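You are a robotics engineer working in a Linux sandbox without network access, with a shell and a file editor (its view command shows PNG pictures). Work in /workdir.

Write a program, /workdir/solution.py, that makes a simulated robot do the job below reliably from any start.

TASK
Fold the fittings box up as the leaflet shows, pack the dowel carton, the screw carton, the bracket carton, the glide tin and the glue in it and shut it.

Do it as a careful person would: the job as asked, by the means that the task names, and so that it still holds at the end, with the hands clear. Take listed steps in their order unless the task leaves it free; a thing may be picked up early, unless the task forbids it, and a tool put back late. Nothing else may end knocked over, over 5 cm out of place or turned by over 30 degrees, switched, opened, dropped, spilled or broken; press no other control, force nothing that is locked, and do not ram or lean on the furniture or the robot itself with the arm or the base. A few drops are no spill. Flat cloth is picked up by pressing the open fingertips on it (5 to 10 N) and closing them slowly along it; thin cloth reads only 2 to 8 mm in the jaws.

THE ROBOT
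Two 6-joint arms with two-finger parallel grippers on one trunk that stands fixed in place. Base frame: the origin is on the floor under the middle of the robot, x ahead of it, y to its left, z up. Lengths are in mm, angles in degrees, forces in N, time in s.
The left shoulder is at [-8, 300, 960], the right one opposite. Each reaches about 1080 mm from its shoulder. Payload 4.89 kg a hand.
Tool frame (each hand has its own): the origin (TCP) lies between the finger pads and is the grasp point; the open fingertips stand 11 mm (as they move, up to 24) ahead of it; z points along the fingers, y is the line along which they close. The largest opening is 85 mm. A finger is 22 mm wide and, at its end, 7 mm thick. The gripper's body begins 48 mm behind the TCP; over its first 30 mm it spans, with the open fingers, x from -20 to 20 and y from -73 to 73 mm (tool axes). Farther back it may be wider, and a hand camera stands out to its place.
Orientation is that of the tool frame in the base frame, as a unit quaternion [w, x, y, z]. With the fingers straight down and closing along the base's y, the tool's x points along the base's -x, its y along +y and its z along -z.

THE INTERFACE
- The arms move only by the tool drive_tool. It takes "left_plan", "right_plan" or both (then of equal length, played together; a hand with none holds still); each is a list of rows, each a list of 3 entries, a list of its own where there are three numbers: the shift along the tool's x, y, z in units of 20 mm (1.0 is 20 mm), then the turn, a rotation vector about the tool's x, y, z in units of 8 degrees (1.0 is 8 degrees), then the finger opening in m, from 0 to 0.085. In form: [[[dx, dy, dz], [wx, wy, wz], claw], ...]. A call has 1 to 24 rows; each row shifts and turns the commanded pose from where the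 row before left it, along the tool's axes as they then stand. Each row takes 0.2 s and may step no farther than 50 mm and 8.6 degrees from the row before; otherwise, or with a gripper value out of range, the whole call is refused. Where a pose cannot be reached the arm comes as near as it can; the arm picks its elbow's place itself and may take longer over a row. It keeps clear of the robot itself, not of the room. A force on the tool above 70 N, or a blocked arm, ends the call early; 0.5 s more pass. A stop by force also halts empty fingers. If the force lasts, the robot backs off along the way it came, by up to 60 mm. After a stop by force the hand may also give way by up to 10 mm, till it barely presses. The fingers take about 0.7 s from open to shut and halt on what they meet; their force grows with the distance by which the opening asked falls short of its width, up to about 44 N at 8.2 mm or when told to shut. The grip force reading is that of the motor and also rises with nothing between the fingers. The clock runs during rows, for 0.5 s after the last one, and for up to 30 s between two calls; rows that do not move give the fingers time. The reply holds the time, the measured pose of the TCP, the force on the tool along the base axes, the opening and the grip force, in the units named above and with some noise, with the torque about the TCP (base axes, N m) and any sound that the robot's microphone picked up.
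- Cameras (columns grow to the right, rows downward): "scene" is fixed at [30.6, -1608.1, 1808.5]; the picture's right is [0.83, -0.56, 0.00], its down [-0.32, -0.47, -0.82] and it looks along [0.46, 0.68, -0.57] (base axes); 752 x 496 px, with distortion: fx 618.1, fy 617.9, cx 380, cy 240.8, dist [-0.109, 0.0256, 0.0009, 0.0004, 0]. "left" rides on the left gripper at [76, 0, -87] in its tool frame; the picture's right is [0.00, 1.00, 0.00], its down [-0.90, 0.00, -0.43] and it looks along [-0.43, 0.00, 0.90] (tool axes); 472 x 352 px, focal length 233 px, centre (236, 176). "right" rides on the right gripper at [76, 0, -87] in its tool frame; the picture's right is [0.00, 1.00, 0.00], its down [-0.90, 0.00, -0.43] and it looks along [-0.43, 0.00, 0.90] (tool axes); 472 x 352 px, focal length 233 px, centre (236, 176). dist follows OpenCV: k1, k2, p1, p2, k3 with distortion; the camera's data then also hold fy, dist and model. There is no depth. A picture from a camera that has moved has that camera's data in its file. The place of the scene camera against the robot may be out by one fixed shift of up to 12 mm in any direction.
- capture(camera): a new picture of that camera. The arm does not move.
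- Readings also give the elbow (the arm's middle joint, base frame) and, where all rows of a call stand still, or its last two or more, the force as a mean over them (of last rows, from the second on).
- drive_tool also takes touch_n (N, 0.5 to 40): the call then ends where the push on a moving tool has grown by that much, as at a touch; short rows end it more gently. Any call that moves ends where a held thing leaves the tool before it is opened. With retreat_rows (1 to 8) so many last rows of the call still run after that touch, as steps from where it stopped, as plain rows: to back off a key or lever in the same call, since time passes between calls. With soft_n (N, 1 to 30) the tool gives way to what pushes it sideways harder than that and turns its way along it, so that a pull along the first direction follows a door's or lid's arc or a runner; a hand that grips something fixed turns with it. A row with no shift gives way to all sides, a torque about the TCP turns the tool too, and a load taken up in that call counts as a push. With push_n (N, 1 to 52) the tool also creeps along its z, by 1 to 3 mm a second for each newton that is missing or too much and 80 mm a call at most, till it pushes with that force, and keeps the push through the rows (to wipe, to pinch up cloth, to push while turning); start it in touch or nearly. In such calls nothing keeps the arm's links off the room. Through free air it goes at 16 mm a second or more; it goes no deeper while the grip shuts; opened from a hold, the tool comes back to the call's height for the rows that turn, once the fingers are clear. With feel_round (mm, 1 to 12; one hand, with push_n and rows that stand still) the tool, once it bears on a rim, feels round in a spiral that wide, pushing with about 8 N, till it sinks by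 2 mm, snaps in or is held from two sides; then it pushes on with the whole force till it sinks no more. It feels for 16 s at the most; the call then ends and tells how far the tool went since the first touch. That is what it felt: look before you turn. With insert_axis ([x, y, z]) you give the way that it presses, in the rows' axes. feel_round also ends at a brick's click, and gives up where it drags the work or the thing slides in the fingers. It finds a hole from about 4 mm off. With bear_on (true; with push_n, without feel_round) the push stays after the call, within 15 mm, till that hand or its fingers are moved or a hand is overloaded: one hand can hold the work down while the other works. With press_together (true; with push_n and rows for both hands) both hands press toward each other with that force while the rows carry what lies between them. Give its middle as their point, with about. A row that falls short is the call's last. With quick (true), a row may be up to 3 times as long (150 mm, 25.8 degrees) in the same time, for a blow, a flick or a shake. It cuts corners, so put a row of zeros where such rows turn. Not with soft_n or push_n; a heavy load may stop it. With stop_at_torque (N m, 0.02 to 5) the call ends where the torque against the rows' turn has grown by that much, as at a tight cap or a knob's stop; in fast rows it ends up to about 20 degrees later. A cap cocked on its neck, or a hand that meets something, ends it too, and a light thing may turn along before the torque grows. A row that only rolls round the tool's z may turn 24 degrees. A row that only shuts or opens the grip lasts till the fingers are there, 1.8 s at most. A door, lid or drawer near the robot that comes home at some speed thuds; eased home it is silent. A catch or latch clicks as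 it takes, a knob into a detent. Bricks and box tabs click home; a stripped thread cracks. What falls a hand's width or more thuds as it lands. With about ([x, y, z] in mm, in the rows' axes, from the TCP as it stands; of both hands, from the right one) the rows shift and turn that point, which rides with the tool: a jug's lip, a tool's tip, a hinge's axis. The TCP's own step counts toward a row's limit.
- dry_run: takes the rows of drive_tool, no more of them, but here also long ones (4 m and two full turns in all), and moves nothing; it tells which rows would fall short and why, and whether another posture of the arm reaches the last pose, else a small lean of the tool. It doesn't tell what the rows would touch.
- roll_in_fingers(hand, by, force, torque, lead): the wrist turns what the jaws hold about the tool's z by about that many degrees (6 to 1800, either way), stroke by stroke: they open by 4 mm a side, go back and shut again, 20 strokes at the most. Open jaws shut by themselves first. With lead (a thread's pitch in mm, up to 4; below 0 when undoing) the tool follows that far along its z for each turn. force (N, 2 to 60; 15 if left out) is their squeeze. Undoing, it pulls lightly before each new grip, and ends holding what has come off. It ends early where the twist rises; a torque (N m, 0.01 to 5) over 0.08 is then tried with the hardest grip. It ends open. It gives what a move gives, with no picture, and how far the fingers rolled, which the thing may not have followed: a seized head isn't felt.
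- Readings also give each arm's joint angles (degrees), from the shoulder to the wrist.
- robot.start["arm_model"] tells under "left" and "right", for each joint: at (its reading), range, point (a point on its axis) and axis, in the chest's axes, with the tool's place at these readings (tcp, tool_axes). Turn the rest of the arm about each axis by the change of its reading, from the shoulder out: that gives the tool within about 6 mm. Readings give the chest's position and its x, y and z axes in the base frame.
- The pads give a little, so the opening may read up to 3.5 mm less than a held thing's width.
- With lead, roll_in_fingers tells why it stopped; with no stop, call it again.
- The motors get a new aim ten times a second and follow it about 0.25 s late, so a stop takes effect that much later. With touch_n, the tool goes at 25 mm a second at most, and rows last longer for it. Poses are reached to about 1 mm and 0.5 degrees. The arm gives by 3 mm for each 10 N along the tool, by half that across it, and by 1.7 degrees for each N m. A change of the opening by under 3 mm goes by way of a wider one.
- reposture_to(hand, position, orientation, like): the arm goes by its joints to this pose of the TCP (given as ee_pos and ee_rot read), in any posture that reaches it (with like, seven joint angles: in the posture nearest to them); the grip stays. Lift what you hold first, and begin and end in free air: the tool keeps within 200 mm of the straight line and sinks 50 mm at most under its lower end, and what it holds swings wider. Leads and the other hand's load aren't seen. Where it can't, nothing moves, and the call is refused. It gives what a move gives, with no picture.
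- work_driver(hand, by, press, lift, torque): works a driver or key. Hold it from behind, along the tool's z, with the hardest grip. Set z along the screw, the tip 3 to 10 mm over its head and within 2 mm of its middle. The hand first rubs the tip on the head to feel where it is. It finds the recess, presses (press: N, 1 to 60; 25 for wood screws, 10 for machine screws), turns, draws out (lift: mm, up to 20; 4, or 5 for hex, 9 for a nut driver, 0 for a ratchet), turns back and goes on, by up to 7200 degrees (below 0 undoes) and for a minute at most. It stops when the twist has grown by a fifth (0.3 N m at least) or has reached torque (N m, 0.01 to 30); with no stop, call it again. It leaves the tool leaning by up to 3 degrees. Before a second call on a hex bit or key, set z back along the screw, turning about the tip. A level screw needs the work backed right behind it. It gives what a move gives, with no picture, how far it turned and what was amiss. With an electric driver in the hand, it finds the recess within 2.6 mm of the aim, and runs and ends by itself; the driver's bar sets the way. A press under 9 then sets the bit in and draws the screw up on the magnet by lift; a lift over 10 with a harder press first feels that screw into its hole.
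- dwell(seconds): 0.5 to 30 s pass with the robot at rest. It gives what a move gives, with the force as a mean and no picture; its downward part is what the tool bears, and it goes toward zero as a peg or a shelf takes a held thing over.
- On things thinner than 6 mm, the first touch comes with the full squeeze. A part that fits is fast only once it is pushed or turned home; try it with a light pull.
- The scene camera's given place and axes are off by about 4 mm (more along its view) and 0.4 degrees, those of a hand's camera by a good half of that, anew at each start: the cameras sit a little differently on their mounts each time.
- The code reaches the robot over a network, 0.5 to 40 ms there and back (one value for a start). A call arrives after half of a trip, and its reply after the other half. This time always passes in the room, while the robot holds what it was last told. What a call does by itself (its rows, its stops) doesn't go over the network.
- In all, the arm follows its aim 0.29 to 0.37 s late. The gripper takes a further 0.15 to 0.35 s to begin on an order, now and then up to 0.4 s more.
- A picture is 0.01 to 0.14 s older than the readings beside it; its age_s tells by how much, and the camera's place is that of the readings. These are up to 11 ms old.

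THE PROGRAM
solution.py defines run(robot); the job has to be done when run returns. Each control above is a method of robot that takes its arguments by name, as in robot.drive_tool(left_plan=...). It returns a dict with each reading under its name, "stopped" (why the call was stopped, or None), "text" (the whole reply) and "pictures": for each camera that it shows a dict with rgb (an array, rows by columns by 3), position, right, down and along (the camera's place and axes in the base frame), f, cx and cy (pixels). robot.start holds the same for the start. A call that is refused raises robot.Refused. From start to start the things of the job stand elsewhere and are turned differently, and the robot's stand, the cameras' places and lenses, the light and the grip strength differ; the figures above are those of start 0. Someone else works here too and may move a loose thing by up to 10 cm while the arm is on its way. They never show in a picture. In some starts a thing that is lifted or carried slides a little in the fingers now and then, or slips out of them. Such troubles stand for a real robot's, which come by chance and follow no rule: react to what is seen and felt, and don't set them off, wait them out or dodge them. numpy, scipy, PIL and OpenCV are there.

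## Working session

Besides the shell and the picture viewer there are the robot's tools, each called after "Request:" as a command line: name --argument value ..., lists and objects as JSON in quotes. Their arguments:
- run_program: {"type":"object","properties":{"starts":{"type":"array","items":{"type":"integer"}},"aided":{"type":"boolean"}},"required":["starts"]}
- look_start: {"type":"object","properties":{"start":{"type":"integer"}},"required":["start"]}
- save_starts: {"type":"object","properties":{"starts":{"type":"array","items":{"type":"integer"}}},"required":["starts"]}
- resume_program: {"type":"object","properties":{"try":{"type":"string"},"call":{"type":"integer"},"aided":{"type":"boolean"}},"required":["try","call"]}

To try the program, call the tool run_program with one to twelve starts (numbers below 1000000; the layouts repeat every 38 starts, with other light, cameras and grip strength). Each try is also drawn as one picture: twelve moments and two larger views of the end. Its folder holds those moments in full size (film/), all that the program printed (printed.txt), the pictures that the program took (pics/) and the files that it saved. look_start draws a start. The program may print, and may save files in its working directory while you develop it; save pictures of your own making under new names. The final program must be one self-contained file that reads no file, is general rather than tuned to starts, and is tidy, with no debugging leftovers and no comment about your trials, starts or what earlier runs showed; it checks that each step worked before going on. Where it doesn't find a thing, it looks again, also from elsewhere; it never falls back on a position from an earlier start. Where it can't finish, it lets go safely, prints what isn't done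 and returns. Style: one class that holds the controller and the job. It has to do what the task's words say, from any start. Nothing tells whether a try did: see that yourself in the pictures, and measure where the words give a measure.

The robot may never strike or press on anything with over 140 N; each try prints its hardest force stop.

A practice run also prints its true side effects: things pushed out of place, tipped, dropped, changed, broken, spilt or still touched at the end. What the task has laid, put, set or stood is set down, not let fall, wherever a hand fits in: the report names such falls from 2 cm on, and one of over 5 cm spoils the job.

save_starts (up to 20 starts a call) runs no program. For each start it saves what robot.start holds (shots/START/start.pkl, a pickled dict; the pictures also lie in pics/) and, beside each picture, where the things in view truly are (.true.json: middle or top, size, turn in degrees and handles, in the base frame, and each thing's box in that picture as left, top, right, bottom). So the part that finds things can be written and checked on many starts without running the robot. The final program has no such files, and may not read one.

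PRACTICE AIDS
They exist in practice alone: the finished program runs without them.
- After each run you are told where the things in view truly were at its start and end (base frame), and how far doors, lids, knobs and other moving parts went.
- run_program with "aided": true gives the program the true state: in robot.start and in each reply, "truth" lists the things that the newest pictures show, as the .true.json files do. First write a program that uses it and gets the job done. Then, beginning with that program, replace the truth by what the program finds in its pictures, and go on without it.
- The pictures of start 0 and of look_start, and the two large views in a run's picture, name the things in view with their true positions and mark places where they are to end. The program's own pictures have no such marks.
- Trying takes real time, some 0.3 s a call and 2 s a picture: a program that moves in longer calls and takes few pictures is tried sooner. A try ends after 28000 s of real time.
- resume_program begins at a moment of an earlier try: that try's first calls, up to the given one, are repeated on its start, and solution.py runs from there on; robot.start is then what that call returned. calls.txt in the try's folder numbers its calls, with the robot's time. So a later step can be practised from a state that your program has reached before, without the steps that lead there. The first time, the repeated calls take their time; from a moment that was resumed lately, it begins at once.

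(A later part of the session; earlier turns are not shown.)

Request:
run_program --starts '[13,14,15,20,22,24,26,27,28,30,31,32]' --aided true

```text
start 13: the program ran to its end; ended at 1061 s after 464 calls; force stops 0; side effects: none; picture: runs/067_start13/film.png
truly, at the start (base frame, mm): fittings box middle [790.0, -487.0, 741.0], turned -165.0 degrees; dowel carton middle [855.0, -157.0, 753.0], turned -83.0 degrees; fittings box inside top [791.0, -489.0, 743.0], turned -165.0 degrees; screw carton middle [914.0, -21.0, 752.0], turned 47.0 degrees; bracket carton middle [938.0, -134.0, 754.0], turned -9.0 degrees; glide tin middle [757.0, -228.0, 751.0], turned -36.0 degrees; glue middle [732.0, -93.0, 750.0], turned 175.0 degrees; fittings box right front ear middle [638.0, -405.0, 741.0], turned to -0.0 degrees (shut 90.0, open 0.0); fittings box right side middle [668.0, -519.0, 741.0], turned to 0.0 degrees (shut 90.0, open 0.0); fittings box wall top middle [754.0, -347.0, 741.0], turned to -0.0 degrees (shut 90.0, open 0.0); fittings box inner wall middle [747.0, -320.0, 741.0], turned to 0.0 degrees (shut 90.0, open 0.0); fittings box front wall middle [761.0, -374.0, 741.0], turned to -0.0 degrees (shut 90.0, open 0.0); fittings box right back ear middle [697.0, -632.0, 741.0], turned to 0.0 degrees (shut 90.0, open 0.0); fittings box back wall middle [820.0, -600.0, 741.0], turned to -0.0 degrees (shut 90.0, open 0.0)
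truly, at the end (base frame, mm): fittings box middle [752.0, -44.0, 741.0], turned 95.0 degrees; dowel carton middle [777.0, 4.0, 756.0], turned -85.0 degrees; fittings box inside top [751.0, -44.0, 743.0], turned 95.0 degrees; screw carton middle [717.0, -105.0, 755.0], turned 95.0 degrees; bracket carton middle [708.0, 10.0, 757.0], turned 95.0 degrees; glide tin middle [713.0, -46.0, 754.0], turned 39.0 degrees; glue middle [786.0, -84.0, 753.0], turned -85.0 degrees; fittings box lid middle [748.0, -44.0, 788.0], turned to 91.9 degrees (shut 90.0, open 0.0); fittings box right front ear middle [834.0, 36.0, 767.0], turned to 89.6 degrees (shut 90.0, open 0.0); fittings box wall top middle [841.0, -36.0, 792.0], turned to 82.4 degrees (shut 90.0, open 0.0)
truly, parts that move: fittings box right front ear turns from 90 (shut) to 0 (open) degrees: -0 at the start, -69.5 to 159 on the way, 89.6 at the end; fittings box right side turns from 90 (shut) to 0 (open) degrees: 0 at the start, 0 to 158 on the way, 89.9 at the end; fittings box wall top turns from 90 (shut) to 0 (open) degrees: -0 at the start, -0 to 98.5 on the way, 82.4 at the end; fittings box inner wall turns from 90 (shut) to 0 (open) degrees: 0 at the start, -0.6 to 109.1 on the way, 96.8 at the end; fittings box front wall turns from 90 (shut) to 0 (open) degrees: -0 at the start, -0 to 90.5 on the way, 89.5 at the end; fittings box right back ear turns from 90 (shut) to 0 (open) degrees: 0 at the start, -69.4 to 160.3 on the way, 91.2 at the end; fittings box back wall turns from 90 (shut) to 0 (open) degrees: -0 at the start, -0.2 to 90.5 on the way, 90.5 at the end; fittings box right lid wing turns from 90 (shut) to 0 (open) degrees: 0 at the start, 0 to 109.7 on the way, 87.9 at the end
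[0:0@0s] [1:11@24s] [2:74@162s] [3:110@245s] [4:118@260s] [5:161@359s] [6:180@412s] [7:201@469s] [8:246@568s] [9:321@715s] [10:346@792s] [11:356@821s] [12:441@994s] The box is folded, packed and shut.

start 14: the program ran to its end; ended at 1347 s after 669 calls; force stops 0; side effects: none; picture: runs/067_start14/film.png
truly, at the start (base frame, mm): fittings box middle [831.0, -537.0, 741.0], turned 175.0 degrees; dowel carton middle [707.0, -324.0, 753.0], turned 111.0 degrees; fittings box inside top [831.0, -538.0, 743.0], turned 175.0 degrees; screw carton middle [772.0, -101.0, 752.0], turned 86.0 degrees; bracket carton middle [947.0, -286.0, 754.0], turned -13.0 degrees; glide tin middle [653.0, -164.0, 751.0], turned -7.0 degrees; glue middle [790.0, -184.0, 750.0], turned 8.0 degrees; fittings box right front ear middle [715.0, -409.0, 741.0], turned to -0.0 degrees (shut 90.0, open 0.0); fittings box right side middle [705.0, -526.0, 741.0], turned to 0.0 degrees (shut 90.0, open 0.0); fittings box right back ear middle [695.0, -642.0, 741.0], turned to 0.0 degrees (shut 90.0, open 0.0); fittings box front wall middle [841.0, -420.0, 741.0], turned to -0.0 degrees (shut 90.0, open 0.0); fittings box wall top middle [843.0, -392.0, 741.0], turned to -0.0 degrees (shut 90.0, open 0.0); fittings box inner wall middle [846.0, -364.0, 741.0], turned to -0.0 degrees (shut 90.0, open 0.0)
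truly, at the end (base frame, mm): fittings box middle [724.0, -71.0, 741.0], turned 90.0 degrees; dowel carton middle [675.0, -1018.0, 753.0], turned 131.0 degrees; fittings box inside top [722.0, -71.0, 743.0], turned 90.0 degrees; screw carton middle [684.0, -127.0, 755.0], turned 90.0 degrees; bracket carton middle [829.0, -1010.0, 754.0], turned -38.0 degrees; glide tin middle [644.0, -960.0, 761.0], turned -132.0 degrees; glue middle [739.0, -1004.0, 750.0], turned -41.0 degrees; fittings box right lid wing middle [556.0, 37.0, 856.0], turned to 58.3 degrees (shut 90.0, open 0.0); fittings box lid flap middle [514.0, -70.0, 923.0], turned to 100.5 degrees (shut 90.0, open 0.0); fittings box lid middle [544.0, -70.0, 844.0], turned to 17.1 degrees (shut 90.0, open 0.0); fittings box back wall middle [613.0, -70.0, 757.0], turned to 38.3 degrees (shut 90.0, open 0.0); fittings box right front ear middle [813.0, 1.0, 766.0], turned to 89.6 degrees (shut 90.0, open 0.0)
truly, parts that move: fittings box right front ear turns from 90 (shut) to 0 (open) degrees: -0 at the start, -66.7 to 158 on the way, 89.6 at the end; fittings box right side turns from 90 (shut) to 0 (open) degrees: 0 at the start, 0 to 157.2 on the way, 90.1 at the end; fittings box right back ear turns from 90 (shut) to 0 (open) degrees: 0 at the start, -66.6 to 159.2 on the way, 90.8 at the end; fittings box front wall turns from 90 (shut) to 0 (open) degrees: -0 at the start, -0.1 to 90.5 on the way, 89.5 at the end; fittings box wall top turns from 90 (shut) to 0 (open) degrees: -0 at the start, -0 to 98.6 on the way, 82.4 at the end; fittings box inner wall turns from 90 (shut) to 0 (open) degrees: -0 at the start, -0 to 108.9 on the way, 96.7 at the end; fittings box right lid wing turns from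 90 (shut) to 0 (open) degrees: 0 at the start, 0 to 110.3 on the way, 58.3 at the end; fittings box lid flap turns from 90 (shut) to 0 (open) degrees: 0 at the start, -0.1 to 168.3 on the way, 100.5 at the end
[0:0@0s] [1:15@29s] Could not put the fittings aside: there is no room to set the glide tin down.
[1:70@144s] Could not put the fittings aside: the glide tin could not be picked up.
[1:144@276s] [2:155@301s] [3:202@404s] [4:210@419s] [5:258@520s] [6:277@573s] [7:298@629s] [8:343@725s] [9:418@866s] [10:444@942s] [11:454@970s] Could not pack the fittings: the glide tin could not be picked up.
[11:571@1175s] Could not pack the fittings: not found: glide tin.
Not done: pack the fittings; shut the box.

start 15: the program ran to its end; ended at 1062 s after 459 calls; force stops 0; side effects: none; picture: runs/067_start15/film.png
truly, at the start (base frame, mm): fittings box middle [797.0, -535.0, 741.0], turned -178.0 degrees; dowel carton middle [644.0, -175.0, 753.0], turned 153.0 degrees; fittings box inside top [797.0, -536.0, 743.0], turned -178.0 degrees; screw carton middle [820.0, -42.0, 752.0], turned 38.0 degrees; bracket carton middle [957.0, -310.0, 754.0], turned -103.0 degrees; glide tin middle [736.0, -215.0, 751.0], turned 127.0 degrees; glue middle [738.0, -42.0, 750.0], turned -88.0 degrees; fittings box right side middle [671.0, -540.0, 741.0], turned to 0.0 degrees (shut 90.0, open 0.0); fittings box right front ear middle [666.0, -423.0, 741.0], turned to -0.0 degrees (shut 90.0, open 0.0); fittings box right back ear middle [676.0, -656.0, 741.0], turned to 0.0 degrees (shut 90.0, open 0.0); fittings box right lid wing middle [691.0, -771.0, 741.0], turned to 0.0 degrees (shut 90.0, open 0.0); fittings box front wall middle [792.0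, -418.0, 741.0], turned to -0.0 degrees (shut 90.0, open 0.0); fittings box wall top middle [791.0, -390.0, 741.0], turned to -0.0 degrees (shut 90.0, open 0.0); fittings box back wall middle [802.0, -651.0, 741.0], turned to -0.0 degrees (shut 90.0, open 0.0)
truly, at the end (base frame, mm): dowel carton middle [761.0, -26.0, 756.0], turned -85.0 degrees; fittings box inside top [733.0, -74.0, 743.0], turned 95.0 degrees; screw carton middle [699.0, -133.0, 755.0], turned 95.0 degrees; bracket carton middle [690.0, -19.0, 757.0], turned -85.0 degrees; glide tin middle [696.0, -77.0, 754.0], turned -154.0 degrees; glue middle [769.0, -115.0, 753.0], turned -86.0 degrees; fittings box right side middle [726.0, 27.0, 767.0], turned to 89.9 degrees (shut 90.0, open 0.0); fittings box back wall middle [644.0, -82.0, 767.0], turned to 90.5 degrees (shut 90.0, open 0.0); fittings box lid middle [730.0, -74.0, 788.0], turned to 91.9 degrees (shut 90.0, open 0.0)
truly, parts that move: fittings box right side turns from 90 (shut) to 0 (open) degrees: 0 at the start, 0 to 157.6 on the way, 89.9 at the end; fittings box right front ear turns from 90 (shut) to 0 (open) degrees: -0 at the start, -68 to 156 on the way, 89.6 at the end; fittings box right back ear turns from 90 (shut) to 0 (open) degrees: 0 at the start, -67.9 to 160.1 on the way, 91.5 at the end; fittings box right lid wing turns from 90 (shut) to 0 (open) degrees: 0 at the start, 0 to 109.4 on the way, 87.9 at the end; fittings box front wall turns from 90 (shut) to 0 (open) degrees: -0 at the start, -0.1 to 90.5 on the way, 89.5 at the end; fittings box wall top turns from 90 (shut) to 0 (open) degrees: -0 at the start, -0 to 98.5 on the way, 81.9 at the end; fittings box back wall turns from 90 (shut) to 0 (open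) degrees: -0 at the start, -0.2 to 90.5 on the way, 90.5 at the end; fittings box lid flap turns from 90 (shut) to 0 (open) degrees: 0 at the start, -0.1 to 167.9 on the way, 100.2 at the end
[0:0@0s] [1:13@26s] [2:80@173s] [3:107@242s] [4:115@258s] [5:160@360s] [6:179@415s] [7:200@472s] [8:242@566s] [9:316@713s] [10:341@790s] [11:351@819s] [12:436@996s] The box is folded, packed and shut.

start 20: the program ran to its end; ended at 1134 s after 511 calls; force stops 0; side effects: none; picture: runs/067_start20/film.png
truly, at the start (base frame, mm): fittings box middle [848.0, -437.0, 741.0], turned 179.0 degrees; dowel carton middle [752.0, -182.0, 753.0], turned -90.0 degrees; fittings box inside top [848.0, -439.0, 743.0], turned 179.0 degrees; screw carton middle [834.0, -166.0, 752.0], turned 42.0 degrees; bracket carton middle [971.0, -152.0, 754.0], turned 23.0 degrees; glide tin middle [777.0, -75.0, 751.0], turned -146.0 degrees; glue middle [865.0, -40.0, 750.0], turned 50.0 degrees; fittings box right side middle [722.0, -436.0, 741.0], turned to 0.0 degrees (shut 90.0, open 0.0); fittings box right back ear middle [720.0, -552.0, 741.0], turned to 0.0 degrees (shut 90.0, open 0.0); fittings box right front ear middle [723.0, -318.0, 741.0], turned to -0.0 degrees (shut 90.0, open 0.0); fittings box right lid wing middle [729.0, -667.0, 741.0], turned to 0.0 degrees (shut 90.0, open 0.0); fittings box back wall middle [847.0, -554.0, 741.0], turned to -0.0 degrees (shut 90.0, open 0.0); fittings box lid middle [846.0, -665.0, 741.0], turned to 0.0 degrees (shut 90.0, open 0.0); fittings box front wall middle [850.0, -320.0, 741.0], turned to -0.0 degrees (shut 90.0, open 0.0); fittings box wall top middle [850.0, -292.0, 741.0], turned to -0.0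 degrees (shut 90.0, open 0.0); fittings box inner wall middle [850.0, -264.0, 741.0], turned to -0.0 degrees (shut 90.0, open 0.0)
truly, at the end (base frame, mm): fittings box middle [756.0, -45.0, 741.0], turned 94.0 degrees; dowel carton middle [782.0, 1.0, 756.0], turned -86.0 degrees; fittings box inside top [754.0, -45.0, 743.0], turned 94.0 degrees; screw carton middle [721.0, -105.0, 755.0], turned 94.0 degrees; bracket carton middle [711.0, 12.0, 757.0], turned 93.0 degrees; glide tin middle [716.0, -47.0, 754.0], turned -88.0 degrees; glue middle [785.0, -85.0, 753.0], turned 94.0 degrees; fittings box right side middle [749.0, 57.0, 767.0], turned to 89.9 degrees (shut 90.0, open 0.0); fittings box back wall middle [664.0, -51.0, 767.0], turned to 90.5 degrees (shut 90.0, open 0.0); fittings box lid middle [751.0, -45.0, 788.0], turned to 92.0 degrees (shut 90.0, open 0.0); fittings box right front ear middle [839.0, 33.0, 767.0], turned to 89.6 degrees (shut 90.0, open 0.0)
truly, parts that move: fittings box right side turns from 90 (shut) to 0 (open) degrees: 0 at the start, -0.1 to 157.6 on the way, 89.9 at the end; fittings box right back ear turns from 90 (shut) to 0 (open) degrees: 0 at the start, -68 to 161.5 on the way, 92.5 at the end; fittings box right front ear turns from 90 (shut) to 0 (open) degrees: -0 at the start, -68.1 to 157.2 on the way, 89.6 at the end; fittings box right lid wing turns from 90 (shut) to 0 (open) degrees: 0 at the start, 0 to 109.7 on the way, 87.9 at the end; fittings box back wall turns from 90 (shut) to 0 (open) degrees: -0 at the start, -0.2 to 90.5 on the way, 90.5 at the end; fittings box lid turns from 90 (shut) to 0 (open) degrees: 0 at the start, -0.4 to 92 on the way, 92 at the end; fittings box front wall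 turns from 90 (shut) to 0 (open) degrees: -0 at the start, -0 to 90.6 on the way, 89.5 at the end; fittings box wall top turns from 90 (shut) to 0 (open) degrees: -0 at the start, -0 to 98.5 on the way, 82.2 at the end
[0:0@0s] [1:11@23s] [2:89@182s] [3:145@311s] [4:153@327s] [5:209@440s] [6:228@494s] [7:249@551s] [8:292@642s] [9:368@790s] [10:393@867s] [11:403@895s] [12:488@1069s] The box is folded, packed and shut.

start 22: the program ran to its end; ended at 1313 s after 597 calls; force stops 0; side effects: none; picture: runs/067_start22/film.png
truly, at the start (base frame, mm): fittings box middle [778.0, -465.0, 741.0], turned -162.0 degrees; dowel carton middle [678.0, -221.0, 753.0], turned 44.0 degrees; fittings box inside top [779.0, -467.0, 743.0], turned -162.0 degrees; screw carton middle [892.0, -201.0, 752.0], turned 79.0 degrees; bracket carton middle [790.0, -201.0, 754.0], turned -9.0 degrees; glide tin middle [740.0, -73.0, 751.0], turned 175.0 degrees; glue middle [816.0, -102.0, 750.0], turned 51.0 degrees; fittings box right side middle [657.0, -504.0, 741.0], turned to 0.0 degrees (shut 90.0, open 0.0); fittings box right front ear middle [622.0, -392.0, 741.0], turned to -0.0 degrees (shut 90.0, open 0.0); fittings box right back ear middle [693.0, -614.0, 741.0], turned to 0.0 degrees (shut 90.0, open 0.0); fittings box right lid wing middle [737.0, -721.0, 741.0], turned to 0.0 degrees (shut 90.0, open 0.0); fittings box front wall middle [743.0, -354.0, 741.0], turned to -0.0 degrees (shut 90.0, open 0.0); fittings box back wall middle [813.0, -577.0, 741.0], turned to -0.0 degrees (shut 90.0, open 0.0); fittings box wall top middle [734.0, -327.0, 741.0], turned to -0.0 degrees (shut 90.0, open 0.0); fittings box inner wall middle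 [726.0, -300.0, 741.0], turned to -0.0 degrees (shut 90.0, open 0.0); fittings box lid middle [847.0, -683.0, 741.0], turned to 0.0 degrees (shut 90.0, open 0.0)
truly, at the end (base frame, mm): fittings box middle [729.0, -74.0, 741.0], turned 95.0 degrees; dowel carton middle [754.0, -28.0, 756.0], turned 95.0 degrees; fittings box inside top [727.0, -74.0, 743.0], turned 95.0 degrees; bracket carton middle [686.0, -24.0, 757.0], turned 96.0 degrees; glide tin middle [693.0, -76.0, 754.0], turned -114.0 degrees; glue middle [764.0, -116.0, 753.0], turned 95.0 degrees; fittings box right side middle [719.0, 27.0, 767.0], turned to 89.9 degrees (shut 90.0, open 0.0); fittings box right lid wing middle [718.0, 23.0, 769.0], turned to 87.9 degrees (shut 90.0, open 0.0); fittings box back wall middle [638.0, -82.0, 767.0], turned to 90.5 degrees (shut 90.0, open 0.0); fittings box lid middle [724.0, -74.0, 788.0], turned to 91.5 degrees (shut 90.0, open 0.0)
truly, parts that move: fittings box right side turns from 90 (shut) to 0 (open) degrees: 0 at the start, 0 to 157.6 on the way, 89.9 at the end; fittings box right front ear turns from 90 (shut) to 0 (open) degrees: -0 at the start, -68.1 to 153.1 on the way, 89.6 at the end; fittings box right back ear turns from 90 (shut) to 0 (open) degrees: 0 at the start, -68.1 to 157.1 on the way, 90.1 at the end; fittings box right lid wing turns from 90 (shut) to 0 (open) degrees: 0 at the start, 0 to 110.3 on the way, 87.9 at the end; fittings box front wall turns from 90 (shut) to 0 (open) degrees: -0 at the start, -0 to 90.5 on the way, 89.5 at the end; fittings box back wall turns from 90 (shut) to 0 (open) degrees: -0 at the start, -0.2 to 90.5 on the way, 90.5 at the end; fittings box wall top turns from 90 (shut) to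 0 (open) degrees: -0 at the start, -0 to 98.5 on the way, 82.7 at the end; fittings box inner wall turns from 90 (shut) to 0 (open) degrees: -0 at the start, -0.7 to 101.9 on the way, 96.4 at the end
[0:0@0s] Could not find the box and the fittings: not found: bracket carton, glide tin, screw carton, glue.
[0:42@85s] [1:51@102s] [2:115@240s] [3:152@328s] [4:160@344s] [5:204@443s] [6:223@497s] [7:244@553s] [8:288@647s] [9:361@791s] [10:387@869s] [11:397@898s] Could not pack the fittings: not found: glide tin.
[11:516@1128s] [12:574@1247s] The box is folded, packed and shut.

start 24: the program ran to its end; ended at 1046 s after 459 calls; force stops 0; side effects: none; picture: runs/067_start24/film.png
truly, at the start (base frame, mm): fittings box middle [810.0, -505.0, 741.0], turned 161.0 degrees; dowel carton middle [732.0, -168.0, 753.0], turned 15.0 degrees; fittings box inside top [810.0, -507.0, 743.0], turned 161.0 degrees; screw carton middle [887.0, -254.0, 752.0], turned 15.0 degrees; bracket carton middle [827.0, -26.0, 754.0], turned -44.0 degrees; glide tin middle [688.0, -81.0, 751.0], turned -85.0 degrees; glue middle [915.0, -174.0, 750.0], turned -24.0 degrees; fittings box right side middle [691.0, -464.0, 741.0], turned to 0.0 degrees (shut 90.0, open 0.0); fittings box right back ear middle [653.0, -574.0, 741.0], turned to 0.0 degrees (shut 90.0, open 0.0); fittings box right front ear middle [729.0, -353.0, 741.0], turned to -0.0 degrees (shut 90.0, open 0.0); fittings box right lid wing middle [624.0, -686.0, 741.0], turned to 0.0 degrees (shut 90.0, open 0.0); fittings box back wall middle [772.0, -616.0, 741.0], turned to -0.0 degrees (shut 90.0, open 0.0); fittings box front wall middle [849.0, -395.0, 741.0], turned to -0.0 degrees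 (shut 90.0, open 0.0)
truly, at the end (base frame, mm): fittings box middle [731.0, -73.0, 741.0], turned 94.0 degrees; dowel carton middle [757.0, -28.0, 756.0], turned 94.0 degrees; fittings box inside top [729.0, -73.0, 743.0], turned 94.0 degrees; bracket carton middle [686.0, -18.0, 757.0], turned 94.0 degrees; glide tin middle [691.0, -74.0, 754.0], turned -19.0 degrees; glue middle [763.0, -113.0, 753.0], turned 94.0 degrees; fittings box right side middle [723.0, 28.0, 767.0], turned to 89.9 degrees (shut 90.0, open 0.0); fittings box back wall middle [640.0, -80.0, 767.0], turned to 90.5 degrees (shut 90.0, open 0.0); fittings box lid middle [726.0, -74.0, 789.0], turned to 90.8 degrees (shut 90.0, open 0.0); fittings box right front ear middle [813.0, 6.0, 767.0], turned to 89.6 degrees (shut 90.0, open 0.0)
truly, parts that move: fittings box right side turns from 90 (shut) to 0 (open) degrees: 0 at the start, 0 to 157.7 on the way, 89.9 at the end; fittings box right back ear turns from 90 (shut) to 0 (open) degrees: 0 at the start, -68.5 to 158.9 on the way, 91.9 at the end; fittings box right front ear turns from 90 (shut) to 0 (open) degrees: -0 at the start, -68.5 to 159.7 on the way, 89.6 at the end; fittings box right lid wing turns from 90 (shut) to 0 (open) degrees: 0 at the start, 0 to 112.2 on the way, 87.9 at the end; fittings box back wall turns from 90 (shut) to 0 (open) degrees: -0 at the start, -0.2 to 90.5 on the way, 90.5 at the end; fittings box front wall turns from 90 (shut) to 0 (open) degrees: -0 at the start, -0.1 to 90.6 on the way, 89.5 at the end; fittings box lid flap turns from 90 (shut) to 0 (open) degrees: 0 at the start, -0.1 to 168 on the way, 100.2 at the end; fittings box lid turns from 90 (shut) to 0 (open) degrees: 0 at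 the start, -0.3 to 90.8 on the way, 90.8 at the end
[0:0@0s] [1:11@23s] [2:75@162s] [3:102@225s] [4:110@241s] [5:155@342s] [6:174@395s] [7:195@452s] [8:239@550s] [9:315@697s] [10:341@776s] [11:351@805s] [12:436@980s] The box is folded, packed and shut.

start 26: the program ran to its end; ended at 1236 s after 537 calls; force stops 0; side effects: none; picture: runs/067_start26/film.png
truly, at the start (base frame, mm): fittings box middle [790.0, -547.0, 741.0], turned 179.0 degrees; dowel carton middle [715.0, -188.0, 753.0], turned 64.0 degrees; fittings box inside top [790.0, -548.0, 743.0], turned 179.0 degrees; screw carton middle [871.0, -25.0, 752.0], turned -30.0 degrees; bracket carton middle [651.0, -311.0, 754.0], turned 123.0 degrees; glide tin middle [870.0, -257.0, 751.0], turned 142.0 degrees; glue middle [978.0, -243.0, 750.0], turned -176.0 degrees; fittings box right side middle [663.0, -543.0, 741.0], turned to 0.0 degrees (shut 90.0, open 0.0); fittings box right front ear middle [667.0, -426.0, 741.0], turned to -0.0 degrees (shut 90.0, open 0.0); fittings box right back ear middle [661.0, -659.0, 741.0], turned to 0.0 degrees (shut 90.0, open 0.0); fittings box right lid wing middle [668.0, -775.0, 741.0], turned to 0.0 degrees (shut 90.0, open 0.0); fittings box front wall middle [793.0, -430.0, 741.0], turned to -0.0 degrees (shut 90.0, open 0.0); fittings box back wall middle [787.0, -663.0, 741.0], turned to -0.0 degrees (shut 90.0, open 0.0); fittings box wall top middle [794.0, -401.0, 741.0], turned to -0.0 degrees (shut 90.0, open 0.0); fittings box inner wall middle [795.0, -374.0, 741.0], turned to -0.0 degrees (shut 90.0, open 0.0); fittings box lid middle [784.0, -775.0, 741.0], turned to 0.0 degrees (shut 90.0, open 0.0)
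truly, at the end (base frame, mm): fittings box middle [733.0, -76.0, 741.0], turned 94.0 degrees; dowel carton middle [758.0, -26.0, 756.0], turned 94.0 degrees; fittings box inside top [731.0, -76.0, 743.0], turned 94.0 degrees; screw carton middle [697.0, -136.0, 755.0], turned 94.0 degrees; bracket carton middle [690.0, -24.0, 757.0], turned -86.0 degrees; glue middle [765.0, -117.0, 753.0], turned -85.0 degrees; fittings box right side middle [725.0, 25.0, 767.0], turned to 89.9 degrees (shut 90.0, open 0.0); fittings box back wall middle [642.0, -83.0, 767.0], turned to 90.5 degrees (shut 90.0, open 0.0); fittings box lid middle [728.0, -77.0, 789.0], turned to 91.2 degrees (shut 90.0, open 0.0); fittings box right front ear middle [815.0, 3.0, 767.0], turned to 89.6 degrees (shut 90.0, open 0.0)
truly, parts that move: fittings box right side turns from 90 (shut) to 0 (open) degrees: 0 at the start, 0 to 157.8 on the way, 89.9 at the end; fittings box right front ear turns from 90 (shut) to 0 (open) degrees: -0 at the start, -68.6 to 160.8 on the way, 89.6 at the end; fittings box right back ear turns from 90 (shut) to 0 (open) degrees: 0 at the start, -68.6 to 158.7 on the way, 91.1 at the end; fittings box right lid wing turns from 90 (shut) to 0 (open) degrees: 0 at the start, 0 to 110.1 on the way, 87.9 at the end; fittings box front wall turns from 90 (shut) to 0 (open) degrees: -0 at the start, -0 to 90.5 on the way, 89.5 at the end; fittings box back wall turns from 90 (shut) to 0 (open) degrees: -0 at the start, -0.2 to 90.5 on the way, 90.5 at the end; fittings box wall top turns from 90 (shut) to 0 (open) degrees: -0 at the start, -0 to 98.5 on the way, 82.1 at the end; fittings box inner wall turns from 90 (shut) to 0 (open) degrees: -0 at the start, -0.8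 to 109 on the way, 97 at the end
[0:0@0s] [1:15@31s] [2:77@172s] [3:114@265s] [4:122@281s] [5:167@382s] [6:186@436s] [7:207@494s] [8:250@589s] [9:383@870s] [10:408@947s] [11:418@976s] [12:514@1170s] The box is folded, packed and shut.

start 27: the program ran to its end; ended at 1197 s after 527 calls; force stops 0; side effects: none; picture: runs/067_start27/film.png
truly, at the start (base frame, mm): fittings box middle [817.0, -477.0, 741.0], turned -172.0 degrees; dowel carton middle [699.0, -26.0, 753.0], turned 65.0 degrees; fittings box inside top [817.0, -479.0, 743.0], turned -172.0 degrees; screw carton middle [1053.0, -190.0, 752.0], turned -174.0 degrees; bracket carton middle [911.0, -185.0, 754.0], turned -43.0 degrees; glide tin middle [797.0, -28.0, 751.0], turned -133.0 degrees; glue middle [787.0, -131.0, 750.0], turned 42.0 degrees; fittings box right front ear middle [675.0, -378.0, 741.0], turned to -0.0 degrees (shut 90.0, open 0.0); fittings box right side middle [691.0, -495.0, 741.0], turned to 0.0 degrees (shut 90.0, open 0.0); fittings box front wall middle [801.0, -362.0, 741.0], turned to -0.0 degrees (shut 90.0, open 0.0); fittings box wall top middle [797.0, -333.0, 741.0], turned to -0.0 degrees (shut 90.0, open 0.0); fittings box inner wall middle [793.0, -306.0, 741.0], turned to -0.0 degrees (shut 90.0, open 0.0); fittings box right back ear middle [708.0, -610.0, 741.0], turned to 0.0 degrees (shut 90.0, open 0.0); fittings box back wall middle [833.0, -593.0, 741.0], turned to -0.0 degrees (shut 90.0, open 0.0); fittings box left front ear middle [926.0, -343.0, 741.0], turned to -0.0 degrees (shut 90.0, open 0.0); fittings box right lid wing middle [733.0, -723.0, 741.0], turned to 0.0 degrees (shut 90.0, open 0.0)
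truly, at the end (base frame, mm): fittings box middle [758.0, -43.0, 741.0], turned 94.0 degrees; dowel carton middle [785.0, -1.0, 756.0], turned 94.0 degrees; fittings box inside top [756.0, -43.0, 743.0], turned 94.0 degrees; screw carton middle [722.0, -103.0, 755.0], turned -87.0 degrees; glide tin middle [720.0, -44.0, 754.0], turned -57.0 degrees; glue middle [792.0, -85.0, 753.0], turned 93.0 degrees; fittings box right lid wing middle [750.0, 55.0, 770.0], turned to 87.9 degrees (shut 90.0, open 0.0); fittings box right side middle [752.0, 58.0, 767.0], turned to 89.9 degrees (shut 90.0, open 0.0); fittings box back wall middle [667.0, -49.0, 767.0], turned to 90.5 degrees (shut 90.0, open 0.0); fittings box lid middle [754.0, -43.0, 790.0], turned to 90.5 degrees (shut 90.0, open 0.0)
truly, parts that move: fittings box right front ear turns from 90 (shut) to 0 (open) degrees: -0 at the start, -69.1 to 153.8 on the way, 89.6 at the end; fittings box right side turns from 90 (shut) to 0 (open) degrees: 0 at the start, 0 to 157.9 on the way, 89.9 at the end; fittings box front wall turns from 90 (shut) to 0 (open) degrees: -0 at the start, -0.1 to 90.5 on the way, 89.5 at the end; fittings box wall top turns from 90 (shut) to 0 (open) degrees: -0 at the start, -0 to 98.4 on the way, 81.7 at the end; fittings box inner wall turns from 90 (shut) to 0 (open) degrees: -0 at the start, -0 to 108.7 on the way, 97.3 at the end; fittings box right back ear turns from 90 (shut) to 0 (open) degrees: 0 at the start, -69.1 to 159.7 on the way, 90.1 at the end; fittings box back wall turns from 90 (shut) to 0 (open) degrees: -0 at the start, -0.2 to 90.5 on the way, 90.5 at the end; fittings box left front ear turns from 90 (shut) to 0 (open) degrees: -0 at the start, -75.8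 to 155.6 on the way, 89.6 at the end
[0:0@0s] [1:15@30s] [2:89@187s] [3:146@318s] [4:154@333s] [5:201@438s] [6:234@526s] [7:255@584s] [8:299@682s] [9:374@832s] [10:400@911s] [11:410@940s] The glue slipped; picking it up again.
[12:504@1131s] The box is folded, packed and shut.

start 28: the program ran to its end; ended at 1142 s after 509 calls; force stops 0; side effects: none; picture: runs/067_start28/film.png
truly, at the start (base frame, mm): fittings box middle [827.0, -449.0, 741.0], turned 149.0 degrees; dowel carton middle [688.0, -199.0, 753.0], turned 64.0 degrees; fittings box inside top [826.0, -450.0, 743.0], turned 149.0 degrees; screw carton middle [911.0, 12.0, 752.0], turned -43.0 degrees; bracket carton middle [676.0, -27.0, 754.0], turned -179.0 degrees; glide tin middle [734.0, -108.0, 751.0], turned -118.0 degrees; glue middle [964.0, -129.0, 750.0], turned 132.0 degrees; fittings box right back ear middle [659.0, -483.0, 741.0], turned to 0.0 degrees (shut 90.0, open 0.0); fittings box right lid wing middle [608.0, -587.0, 741.0], turned to 0.0 degrees (shut 90.0, open 0.0); fittings box right side middle [719.0, -383.0, 741.0], turned to 0.0 degrees (shut 90.0, open 0.0); fittings box lid middle [709.0, -644.0, 741.0], turned to 0.0 degrees (shut 90.0, open 0.0); fittings box back wall middle [767.0, -549.0, 741.0], turned to -0.0 degrees (shut 90.0, open 0.0)
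truly, at the end (base frame, mm): fittings box middle [735.0, -74.0, 741.0], turned 95.0 degrees; dowel carton middle [762.0, -25.0, 756.0], turned 94.0 degrees; fittings box inside top [733.0, -75.0, 743.0], turned 95.0 degrees; screw carton middle [700.0, -132.0, 755.0], turned 94.0 degrees; bracket carton middle [692.0, -23.0, 757.0], turned -86.0 degrees; glide tin middle [696.0, -77.0, 754.0], turned -47.0 degrees; glue middle [769.0, -116.0, 753.0], turned -85.0 degrees; fittings box right side middle [727.0, 27.0, 767.0], turned to 89.9 degrees (shut 90.0, open 0.0); fittings box back wall middle [644.0, -82.0, 767.0], turned to 90.5 degrees (shut 90.0, open 0.0); fittings box lid middle [730.0, -75.0, 789.0], turned to 91.4 degrees (shut 90.0, open 0.0); fittings box right front ear middle [817.0, 5.0, 767.0], turned to 89.6 degrees (shut 90.0, open 0.0)
truly, parts that move: fittings box right back ear turns from 90 (shut) to 0 (open) degrees: 0 at the start, -69.8 to 159.1 on the way, 90.8 at the end; fittings box right lid wing turns from 90 (shut) to 0 (open) degrees: 0 at the start, 0 to 108.9 on the way, 87.9 at the end; fittings box right side turns from 90 (shut) to 0 (open) degrees: 0 at the start, 0 to 158.2 on the way, 89.9 at the end; fittings box lid turns from 90 (shut) to 0 (open) degrees: 0 at the start, -0.2 to 91.4 on the way, 91.4 at the end; fittings box back wall turns from 90 (shut) to 0 (open) degrees: -0 at the start, -0.2 to 90.5 on the way, 90.5 at the end; fittings box lid flap turns from 90 (shut) to 0 (open) degrees: 0 at the start, -0.1 to 169.1 on the way, 99.7 at the end; fittings box left lid wing turns from 90 (shut) to 0 (open) degrees: 0 at the start, 0 to 109.5 on the way, 87.9 at the end; fittings box left back ear turns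 from 90 (shut) to 0 (open) degrees: 0 at the start, -73.7 to 159.4 on the way, 90.2 at the end
[0:0@0s] [1:13@25s] [2:97@206s] [3:143@316s] [4:151@331s] [5:204@442s] [6:223@495s] [7:244@551s] [8:289@649s] [9:365@796s] [10:391@873s] [11:401@903s] [12:486@1077s] The box is folded, packed and shut.

start 30: the program ran to its end; ended at 1153 s after 510 calls; force stops 1, the hardest at 70 N; side effects: none; picture: runs/067_start30/film.png
truly, at the start (base frame, mm): fittings box middle [735.0, -515.0, 741.0], turned 170.0 degrees; dowel carton middle [800.0, -246.0, 753.0], turned 178.0 degrees; fittings box inside top [735.0, -517.0, 743.0], turned 170.0 degrees; screw carton middle [903.0, -226.0, 752.0], turned -84.0 degrees; bracket carton middle [932.0, -102.0, 754.0], turned -114.0 degrees; glide tin middle [677.0, -184.0, 751.0], turned 15.0 degrees; glue middle [698.0, -82.0, 750.0], turned 108.0 degrees; fittings box right side middle [611.0, -493.0, 741.0], turned to 0.0 degrees (shut 90.0, open 0.0); fittings box right front ear middle [631.0, -377.0, 741.0], turned to -0.0 degrees (shut 90.0, open 0.0); fittings box right back ear middle [590.0, -607.0, 741.0], turned to 0.0 degrees (shut 90.0, open 0.0); fittings box right lid wing middle [580.0, -722.0, 741.0], turned to 0.0 degrees (shut 90.0, open 0.0); fittings box front wall middle [756.0, -400.0, 741.0], turned to -0.0 degrees (shut 90.0, open 0.0)
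truly, at the end (base frame, mm): fittings box middle [733.0, -73.0, 741.0], turned 95.0 degrees; dowel carton middle [760.0, -27.0, 756.0], turned -86.0 degrees; fittings box inside top [732.0, -73.0, 743.0], turned 95.0 degrees; screw carton middle [700.0, -129.0, 755.0], turned -85.0 degrees; bracket carton middle [690.0, -16.0, 757.0], turned -85.0 degrees; glide tin middle [695.0, -76.0, 754.0], turned 86.0 degrees; glue middle [768.0, -115.0, 753.0], turned 95.0 degrees; fittings box right side middle [725.0, 28.0, 767.0], turned to 89.9 degrees (shut 90.0, open 0.0); fittings box back wall middle [642.0, -81.0, 767.0], turned to 90.5 degrees (shut 90.0, open 0.0); fittings box lid middle [729.0, -74.0, 788.0], turned to 91.9 degrees (shut 90.0, open 0.0); fittings box right front ear middle [816.0, 6.0, 767.0], turned to 89.6 degrees (shut 90.0, open 0.0)
truly, parts that move: fittings box right side turns from 90 (shut) to 0 (open) degrees: 0 at the start, 0 to 157.7 on the way, 89.9 at the end; fittings box right front ear turns from 90 (shut) to 0 (open) degrees: -0 at the start, -68.3 to 154.9 on the way, 89.6 at the end; fittings box right back ear turns from 90 (shut) to 0 (open) degrees: 0 at the start, -68.3 to 158.7 on the way, 90 at the end; fittings box right lid wing turns from 90 (shut) to 0 (open) degrees: 0 at the start, 0 to 110.9 on the way, 87.9 at the end; fittings box front wall turns from 90 (shut) to 0 (open) degrees: -0 at the start, -0 to 90.5 on the way, 89.5 at the end; fittings box lid flap turns from 90 (shut) to 0 (open) degrees: 0 at the start, -0.1 to 168 on the way, 99.3 at the end; fittings box lid turns from 90 (shut) to 0 (open) degrees: 0 at the start, -0.1 to 91.9 on the way, 91.9 at the end; fittings box left lid wing turns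 from 90 (shut) to 0 (open) degrees: 0 at the start, 0 to 113.3 on the way, 87.9 at the end
[0:0@0s] [1:13@26s] The screw carton slipped; picking it up again.
[2:82@171s] [3:109@237s] [4:117@253s] [5:170@364s] [6:207@462s] [7:228@518s] [8:295@668s] [9:368@812s] [10:394@890s] [11:404@919s] [12:487@1087s] The box is folded, packed and shut.

start 31: the program ran to its end; ended at 545 s after 287 calls; force stops 0; side effects: none; picture: runs/067_start31/film.png
truly, at the start (base frame, mm): fittings box middle [793.0, -421.0, 741.0], turned -178.0 degrees; dowel carton middle [805.0, -151.0, 753.0], turned 5.0 degrees; fittings box inside top [793.0, -423.0, 743.0], turned -178.0 degrees; screw carton middle [767.0, -42.0, 752.0], turned -97.0 degrees; bracket carton middle [892.0, -169.0, 754.0], turned 87.0 degrees; glide tin middle [722.0, -145.0, 751.0], turned -125.0 degrees; glue middle [868.0, 4.0, 750.0], turned -119.0 degrees; fittings box right back ear middle [670.0, -541.0, 741.0], turned to 0.0 degrees (shut 90.0, open 0.0); fittings box right side middle [666.0, -425.0, 741.0], turned to 0.0 degrees (shut 90.0, open 0.0); fittings box right lid wing middle [683.0, -656.0, 741.0], turned to 0.0 degrees (shut 90.0, open 0.0); fittings box right front ear middle [663.0, -307.0, 741.0], turned to -0.0 degrees (shut 90.0, open 0.0); fittings box back wall middle [796.0, -538.0, 741.0], turned to -0.0 degrees (shut 90.0, open 0.0); fittings box lid middle [799.0, -649.0, 741.0], turned to 0.0 degrees (shut 90.0, open 0.0); fittings box front wall middle [790.0, -304.0, 741.0], turned to -0.0 degrees (shut 90.0, open 0.0); fittings box wall top middle [789.0, -276.0, 741.0], turned to -0.0 degrees (shut 90.0, open 0.0); fittings box lid flap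 middle [802.0, -756.0, 741.0], turned to 0.0 degrees (shut 90.0, open 0.0)
truly, at the end (base frame, mm): fittings box middle [793.0, -421.0, 741.0], turned -178.0 degrees; dowel carton middle [805.0, -151.0, 753.0], turned 5.0 degrees; fittings box inside top [793.0, -423.0, 743.0], turned -178.0 degrees; screw carton middle [767.0, -42.0, 752.0], turned -97.0 degrees; bracket carton middle [892.0, -169.0, 754.0], turned 87.0 degrees; glide tin middle [722.0, -145.0, 751.0], turned -125.0 degrees; glue middle [868.0, 4.0, 750.0], turned -119.0 degrees; fittings box right lid wing middle [683.0, -656.0, 741.0], turned to 0.0 degrees (shut 90.0, open 0.0); fittings box right back ear middle [670.0, -541.0, 741.0], turned to 0.0 degrees (shut 90.0, open 0.0); fittings box lid middle [799.0, -649.0, 741.0], turned to 0.0 degrees (shut 90.0, open 0.0); fittings box back wall middle [796.0, -538.0, 741.0], turned to -0.0 degrees (shut 90.0, open 0.0); fittings box right side middle [666.0, -425.0, 741.0], turned to 0.0 degrees (shut 90.0, open 0.0); fittings box lid flap middle [802.0, -756.0, 741.0], turned to 0.0 degrees (shut 90.0, open 0.0); fittings box left lid wing middle [916.0, -649.0, 741.0], turned to 0.0 degrees (shut 90.0, open 0.0); fittings box right front ear middle [663.0, -307.0, 741.0], turned to -0.0 degrees (shut 90.0, open 0.0); fittings box left back ear middle [922.0, -534.0, 741.0], turned to 0.0 degrees (shut 90.0, open 0.0)
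truly, parts that move: fittings box right back ear turns from 90 (shut) to 0 (open) degrees: 0 at the start, 0 to 0 on the way, 0 at the end; fittings box right side turns from 90 (shut) to 0 (open) degrees: 0 at the start, 0 to 0 on the way, 0 at the end; fittings box right lid wing turns from 90 (shut) to 0 (open) degrees: 0 at the start, 0 to 0 on the way, 0 at the end; fittings box right front ear turns from 90 (shut) to 0 (open) degrees: -0 at the start, -0 to -0 on the way, -0 at the end; fittings box back wall turns from 90 (shut) to 0 (open) degrees: -0 at the start, -0 to -0 on the way, -0 at the end; fittings box lid turns from 90 (shut) to 0 (open) degrees: 0 at the start, 0 to 0 on the way, 0 at the end; fittings box front wall turns from 90 (shut) to 0 (open) degrees: -0 at the start, -0 to -0 on the way, -0 at the end; fittings box wall top turns from 90 (shut) to 0 (open) degrees: -0 at the start, -0 to -0 on the way, -0 at the end
[0:0@0s] Could not find the box and the fittings: not found: dowel carton, glide tin, screw carton, glue.
[0:77@148s] Could not find the box and the fittings: not found: dowel carton, glide tin, screw carton, glue.
[0:147@278s] Could not find the box and the fittings: not found: dowel carton, glide tin, screw carton, glue.
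[0:217@412s] Could not find the box and the fittings: not found: dowel carton, glide tin, screw carton, glue.
Not done: find the box and the fittings; put the fittings aside; bring the blank before both hands; measure the blank; raise the sides; turn the back ears in; turn the front ears in; raise and lock the front wall; crease the flap and the wings; raise the back wall; turn the box; pack the fittings; shut the box.

start 32: the program ran to its end; ended at 1083 s after 476 calls; force stops 0; side effects: none; picture: runs/067_start32/film.png
truly, at the start (base frame, mm): fittings box middle [824.0, -485.0, 741.0], turned 161.0 degrees; dowel carton middle [717.0, 36.0, 753.0], turned -2.0 degrees; fittings box inside top [824.0, -486.0, 743.0], turned 161.0 degrees; screw carton middle [830.0, -165.0, 752.0], turned 158.0 degrees; bracket carton middle [673.0, -300.0, 754.0], turned 166.0 degrees; glide tin middle [671.0, -71.0, 751.0], turned 54.0 degrees; glue middle [949.0, -207.0, 750.0], turned 24.0 degrees; fittings box right side middle [705.0, -443.0, 741.0], turned to 0.0 degrees (shut 90.0, open 0.0); fittings box right back ear middle [667.0, -553.0, 741.0], turned to 0.0 degrees (shut 90.0, open 0.0); fittings box right front ear middle [744.0, -332.0, 741.0], turned to -0.0 degrees (shut 90.0, open 0.0); fittings box right lid wing middle [638.0, -665.0, 741.0], turned to 0.0 degrees (shut 90.0, open 0.0); fittings box back wall middle [786.0, -595.0, 741.0], turned to -0.0 degrees (shut 90.0, open 0.0); fittings box lid middle [749.0, -700.0, 741.0], turned to 0.0 degrees (shut 90.0, open 0.0); fittings box front wall middle [863.0, -375.0, 741.0], turned to -0.0 degrees (shut 90.0, open 0.0); fittings box wall top middle [873.0, -348.0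, 741.0], turned to -0.0 degrees (shut 90.0, open 0.0); fittings box inner wall middle [882.0, -322.0, 741.0], turned to -0.0 degrees (shut 90.0, open 0.0)
truly, at the end (base frame, mm): fittings box middle [732.0, -74.0, 741.0], turned 94.0 degrees; dowel carton middle [758.0, -27.0, 756.0], turned 94.0 degrees; fittings box inside top [730.0, -74.0, 743.0], turned 94.0 degrees; bracket carton middle [689.0, -21.0, 757.0], turned -86.0 degrees; glide tin middle [693.0, -76.0, 754.0], turned 118.0 degrees; glue middle [766.0, -117.0, 753.0], turned 94.0 degrees; fittings box right side middle [724.0, 27.0, 767.0], turned to 89.9 degrees (shut 90.0, open 0.0); fittings box back wall middle [641.0, -81.0, 767.0], turned to 90.5 degrees (shut 90.0, open 0.0); fittings box lid middle [727.0, -74.0, 788.0], turned to 91.8 degrees (shut 90.0, open 0.0); fittings box right front ear middle [815.0, 5.0, 767.0], turned to 89.6 degrees (shut 90.0, open 0.0)
truly, parts that move: fittings box right side turns from 90 (shut) to 0 (open) degrees: 0 at the start, 0 to 157.8 on the way, 89.9 at the end; fittings box right back ear turns from 90 (shut) to 0 (open) degrees: 0 at the start, -68.6 to 159.1 on the way, 90.5 at the end; fittings box right front ear turns from 90 (shut) to 0 (open) degrees: -0 at the start, -68.7 to 153.9 on the way, 89.6 at the end; fittings box right lid wing turns from 90 (shut) to 0 (open) degrees: 0 at the start, 0 to 111 on the way, 87.9 at the end; fittings box back wall turns from 90 (shut) to 0 (open) degrees: -0 at the start, -0.2 to 90.5 on the way, 90.5 at the end; fittings box lid turns from 90 (shut) to 0 (open) degrees: 0 at the start, -0.1 to 91.8 on the way, 91.8 at the end; fittings box front wall turns from 90 (shut) to 0 (open) degrees: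 -0 at the start, -0 to 90.5 on the way, 89.5 at the end; fittings box wall top turns from 90 (shut) to 0 (open) degrees: -0 at the start, -0 to 98.5 on the way, 82.4 at the end
[0:0@0s] [1:23@46s] [2:85@182s] [3:122@269s] [4:130@284s] [5:175@385s] [6:194@439s] [7:215@496s] [8:258@588s] [9:333@734s] [10:359@812s] [11:369@842s] [12:453@1016s] The box is folded, packed and shut.
```

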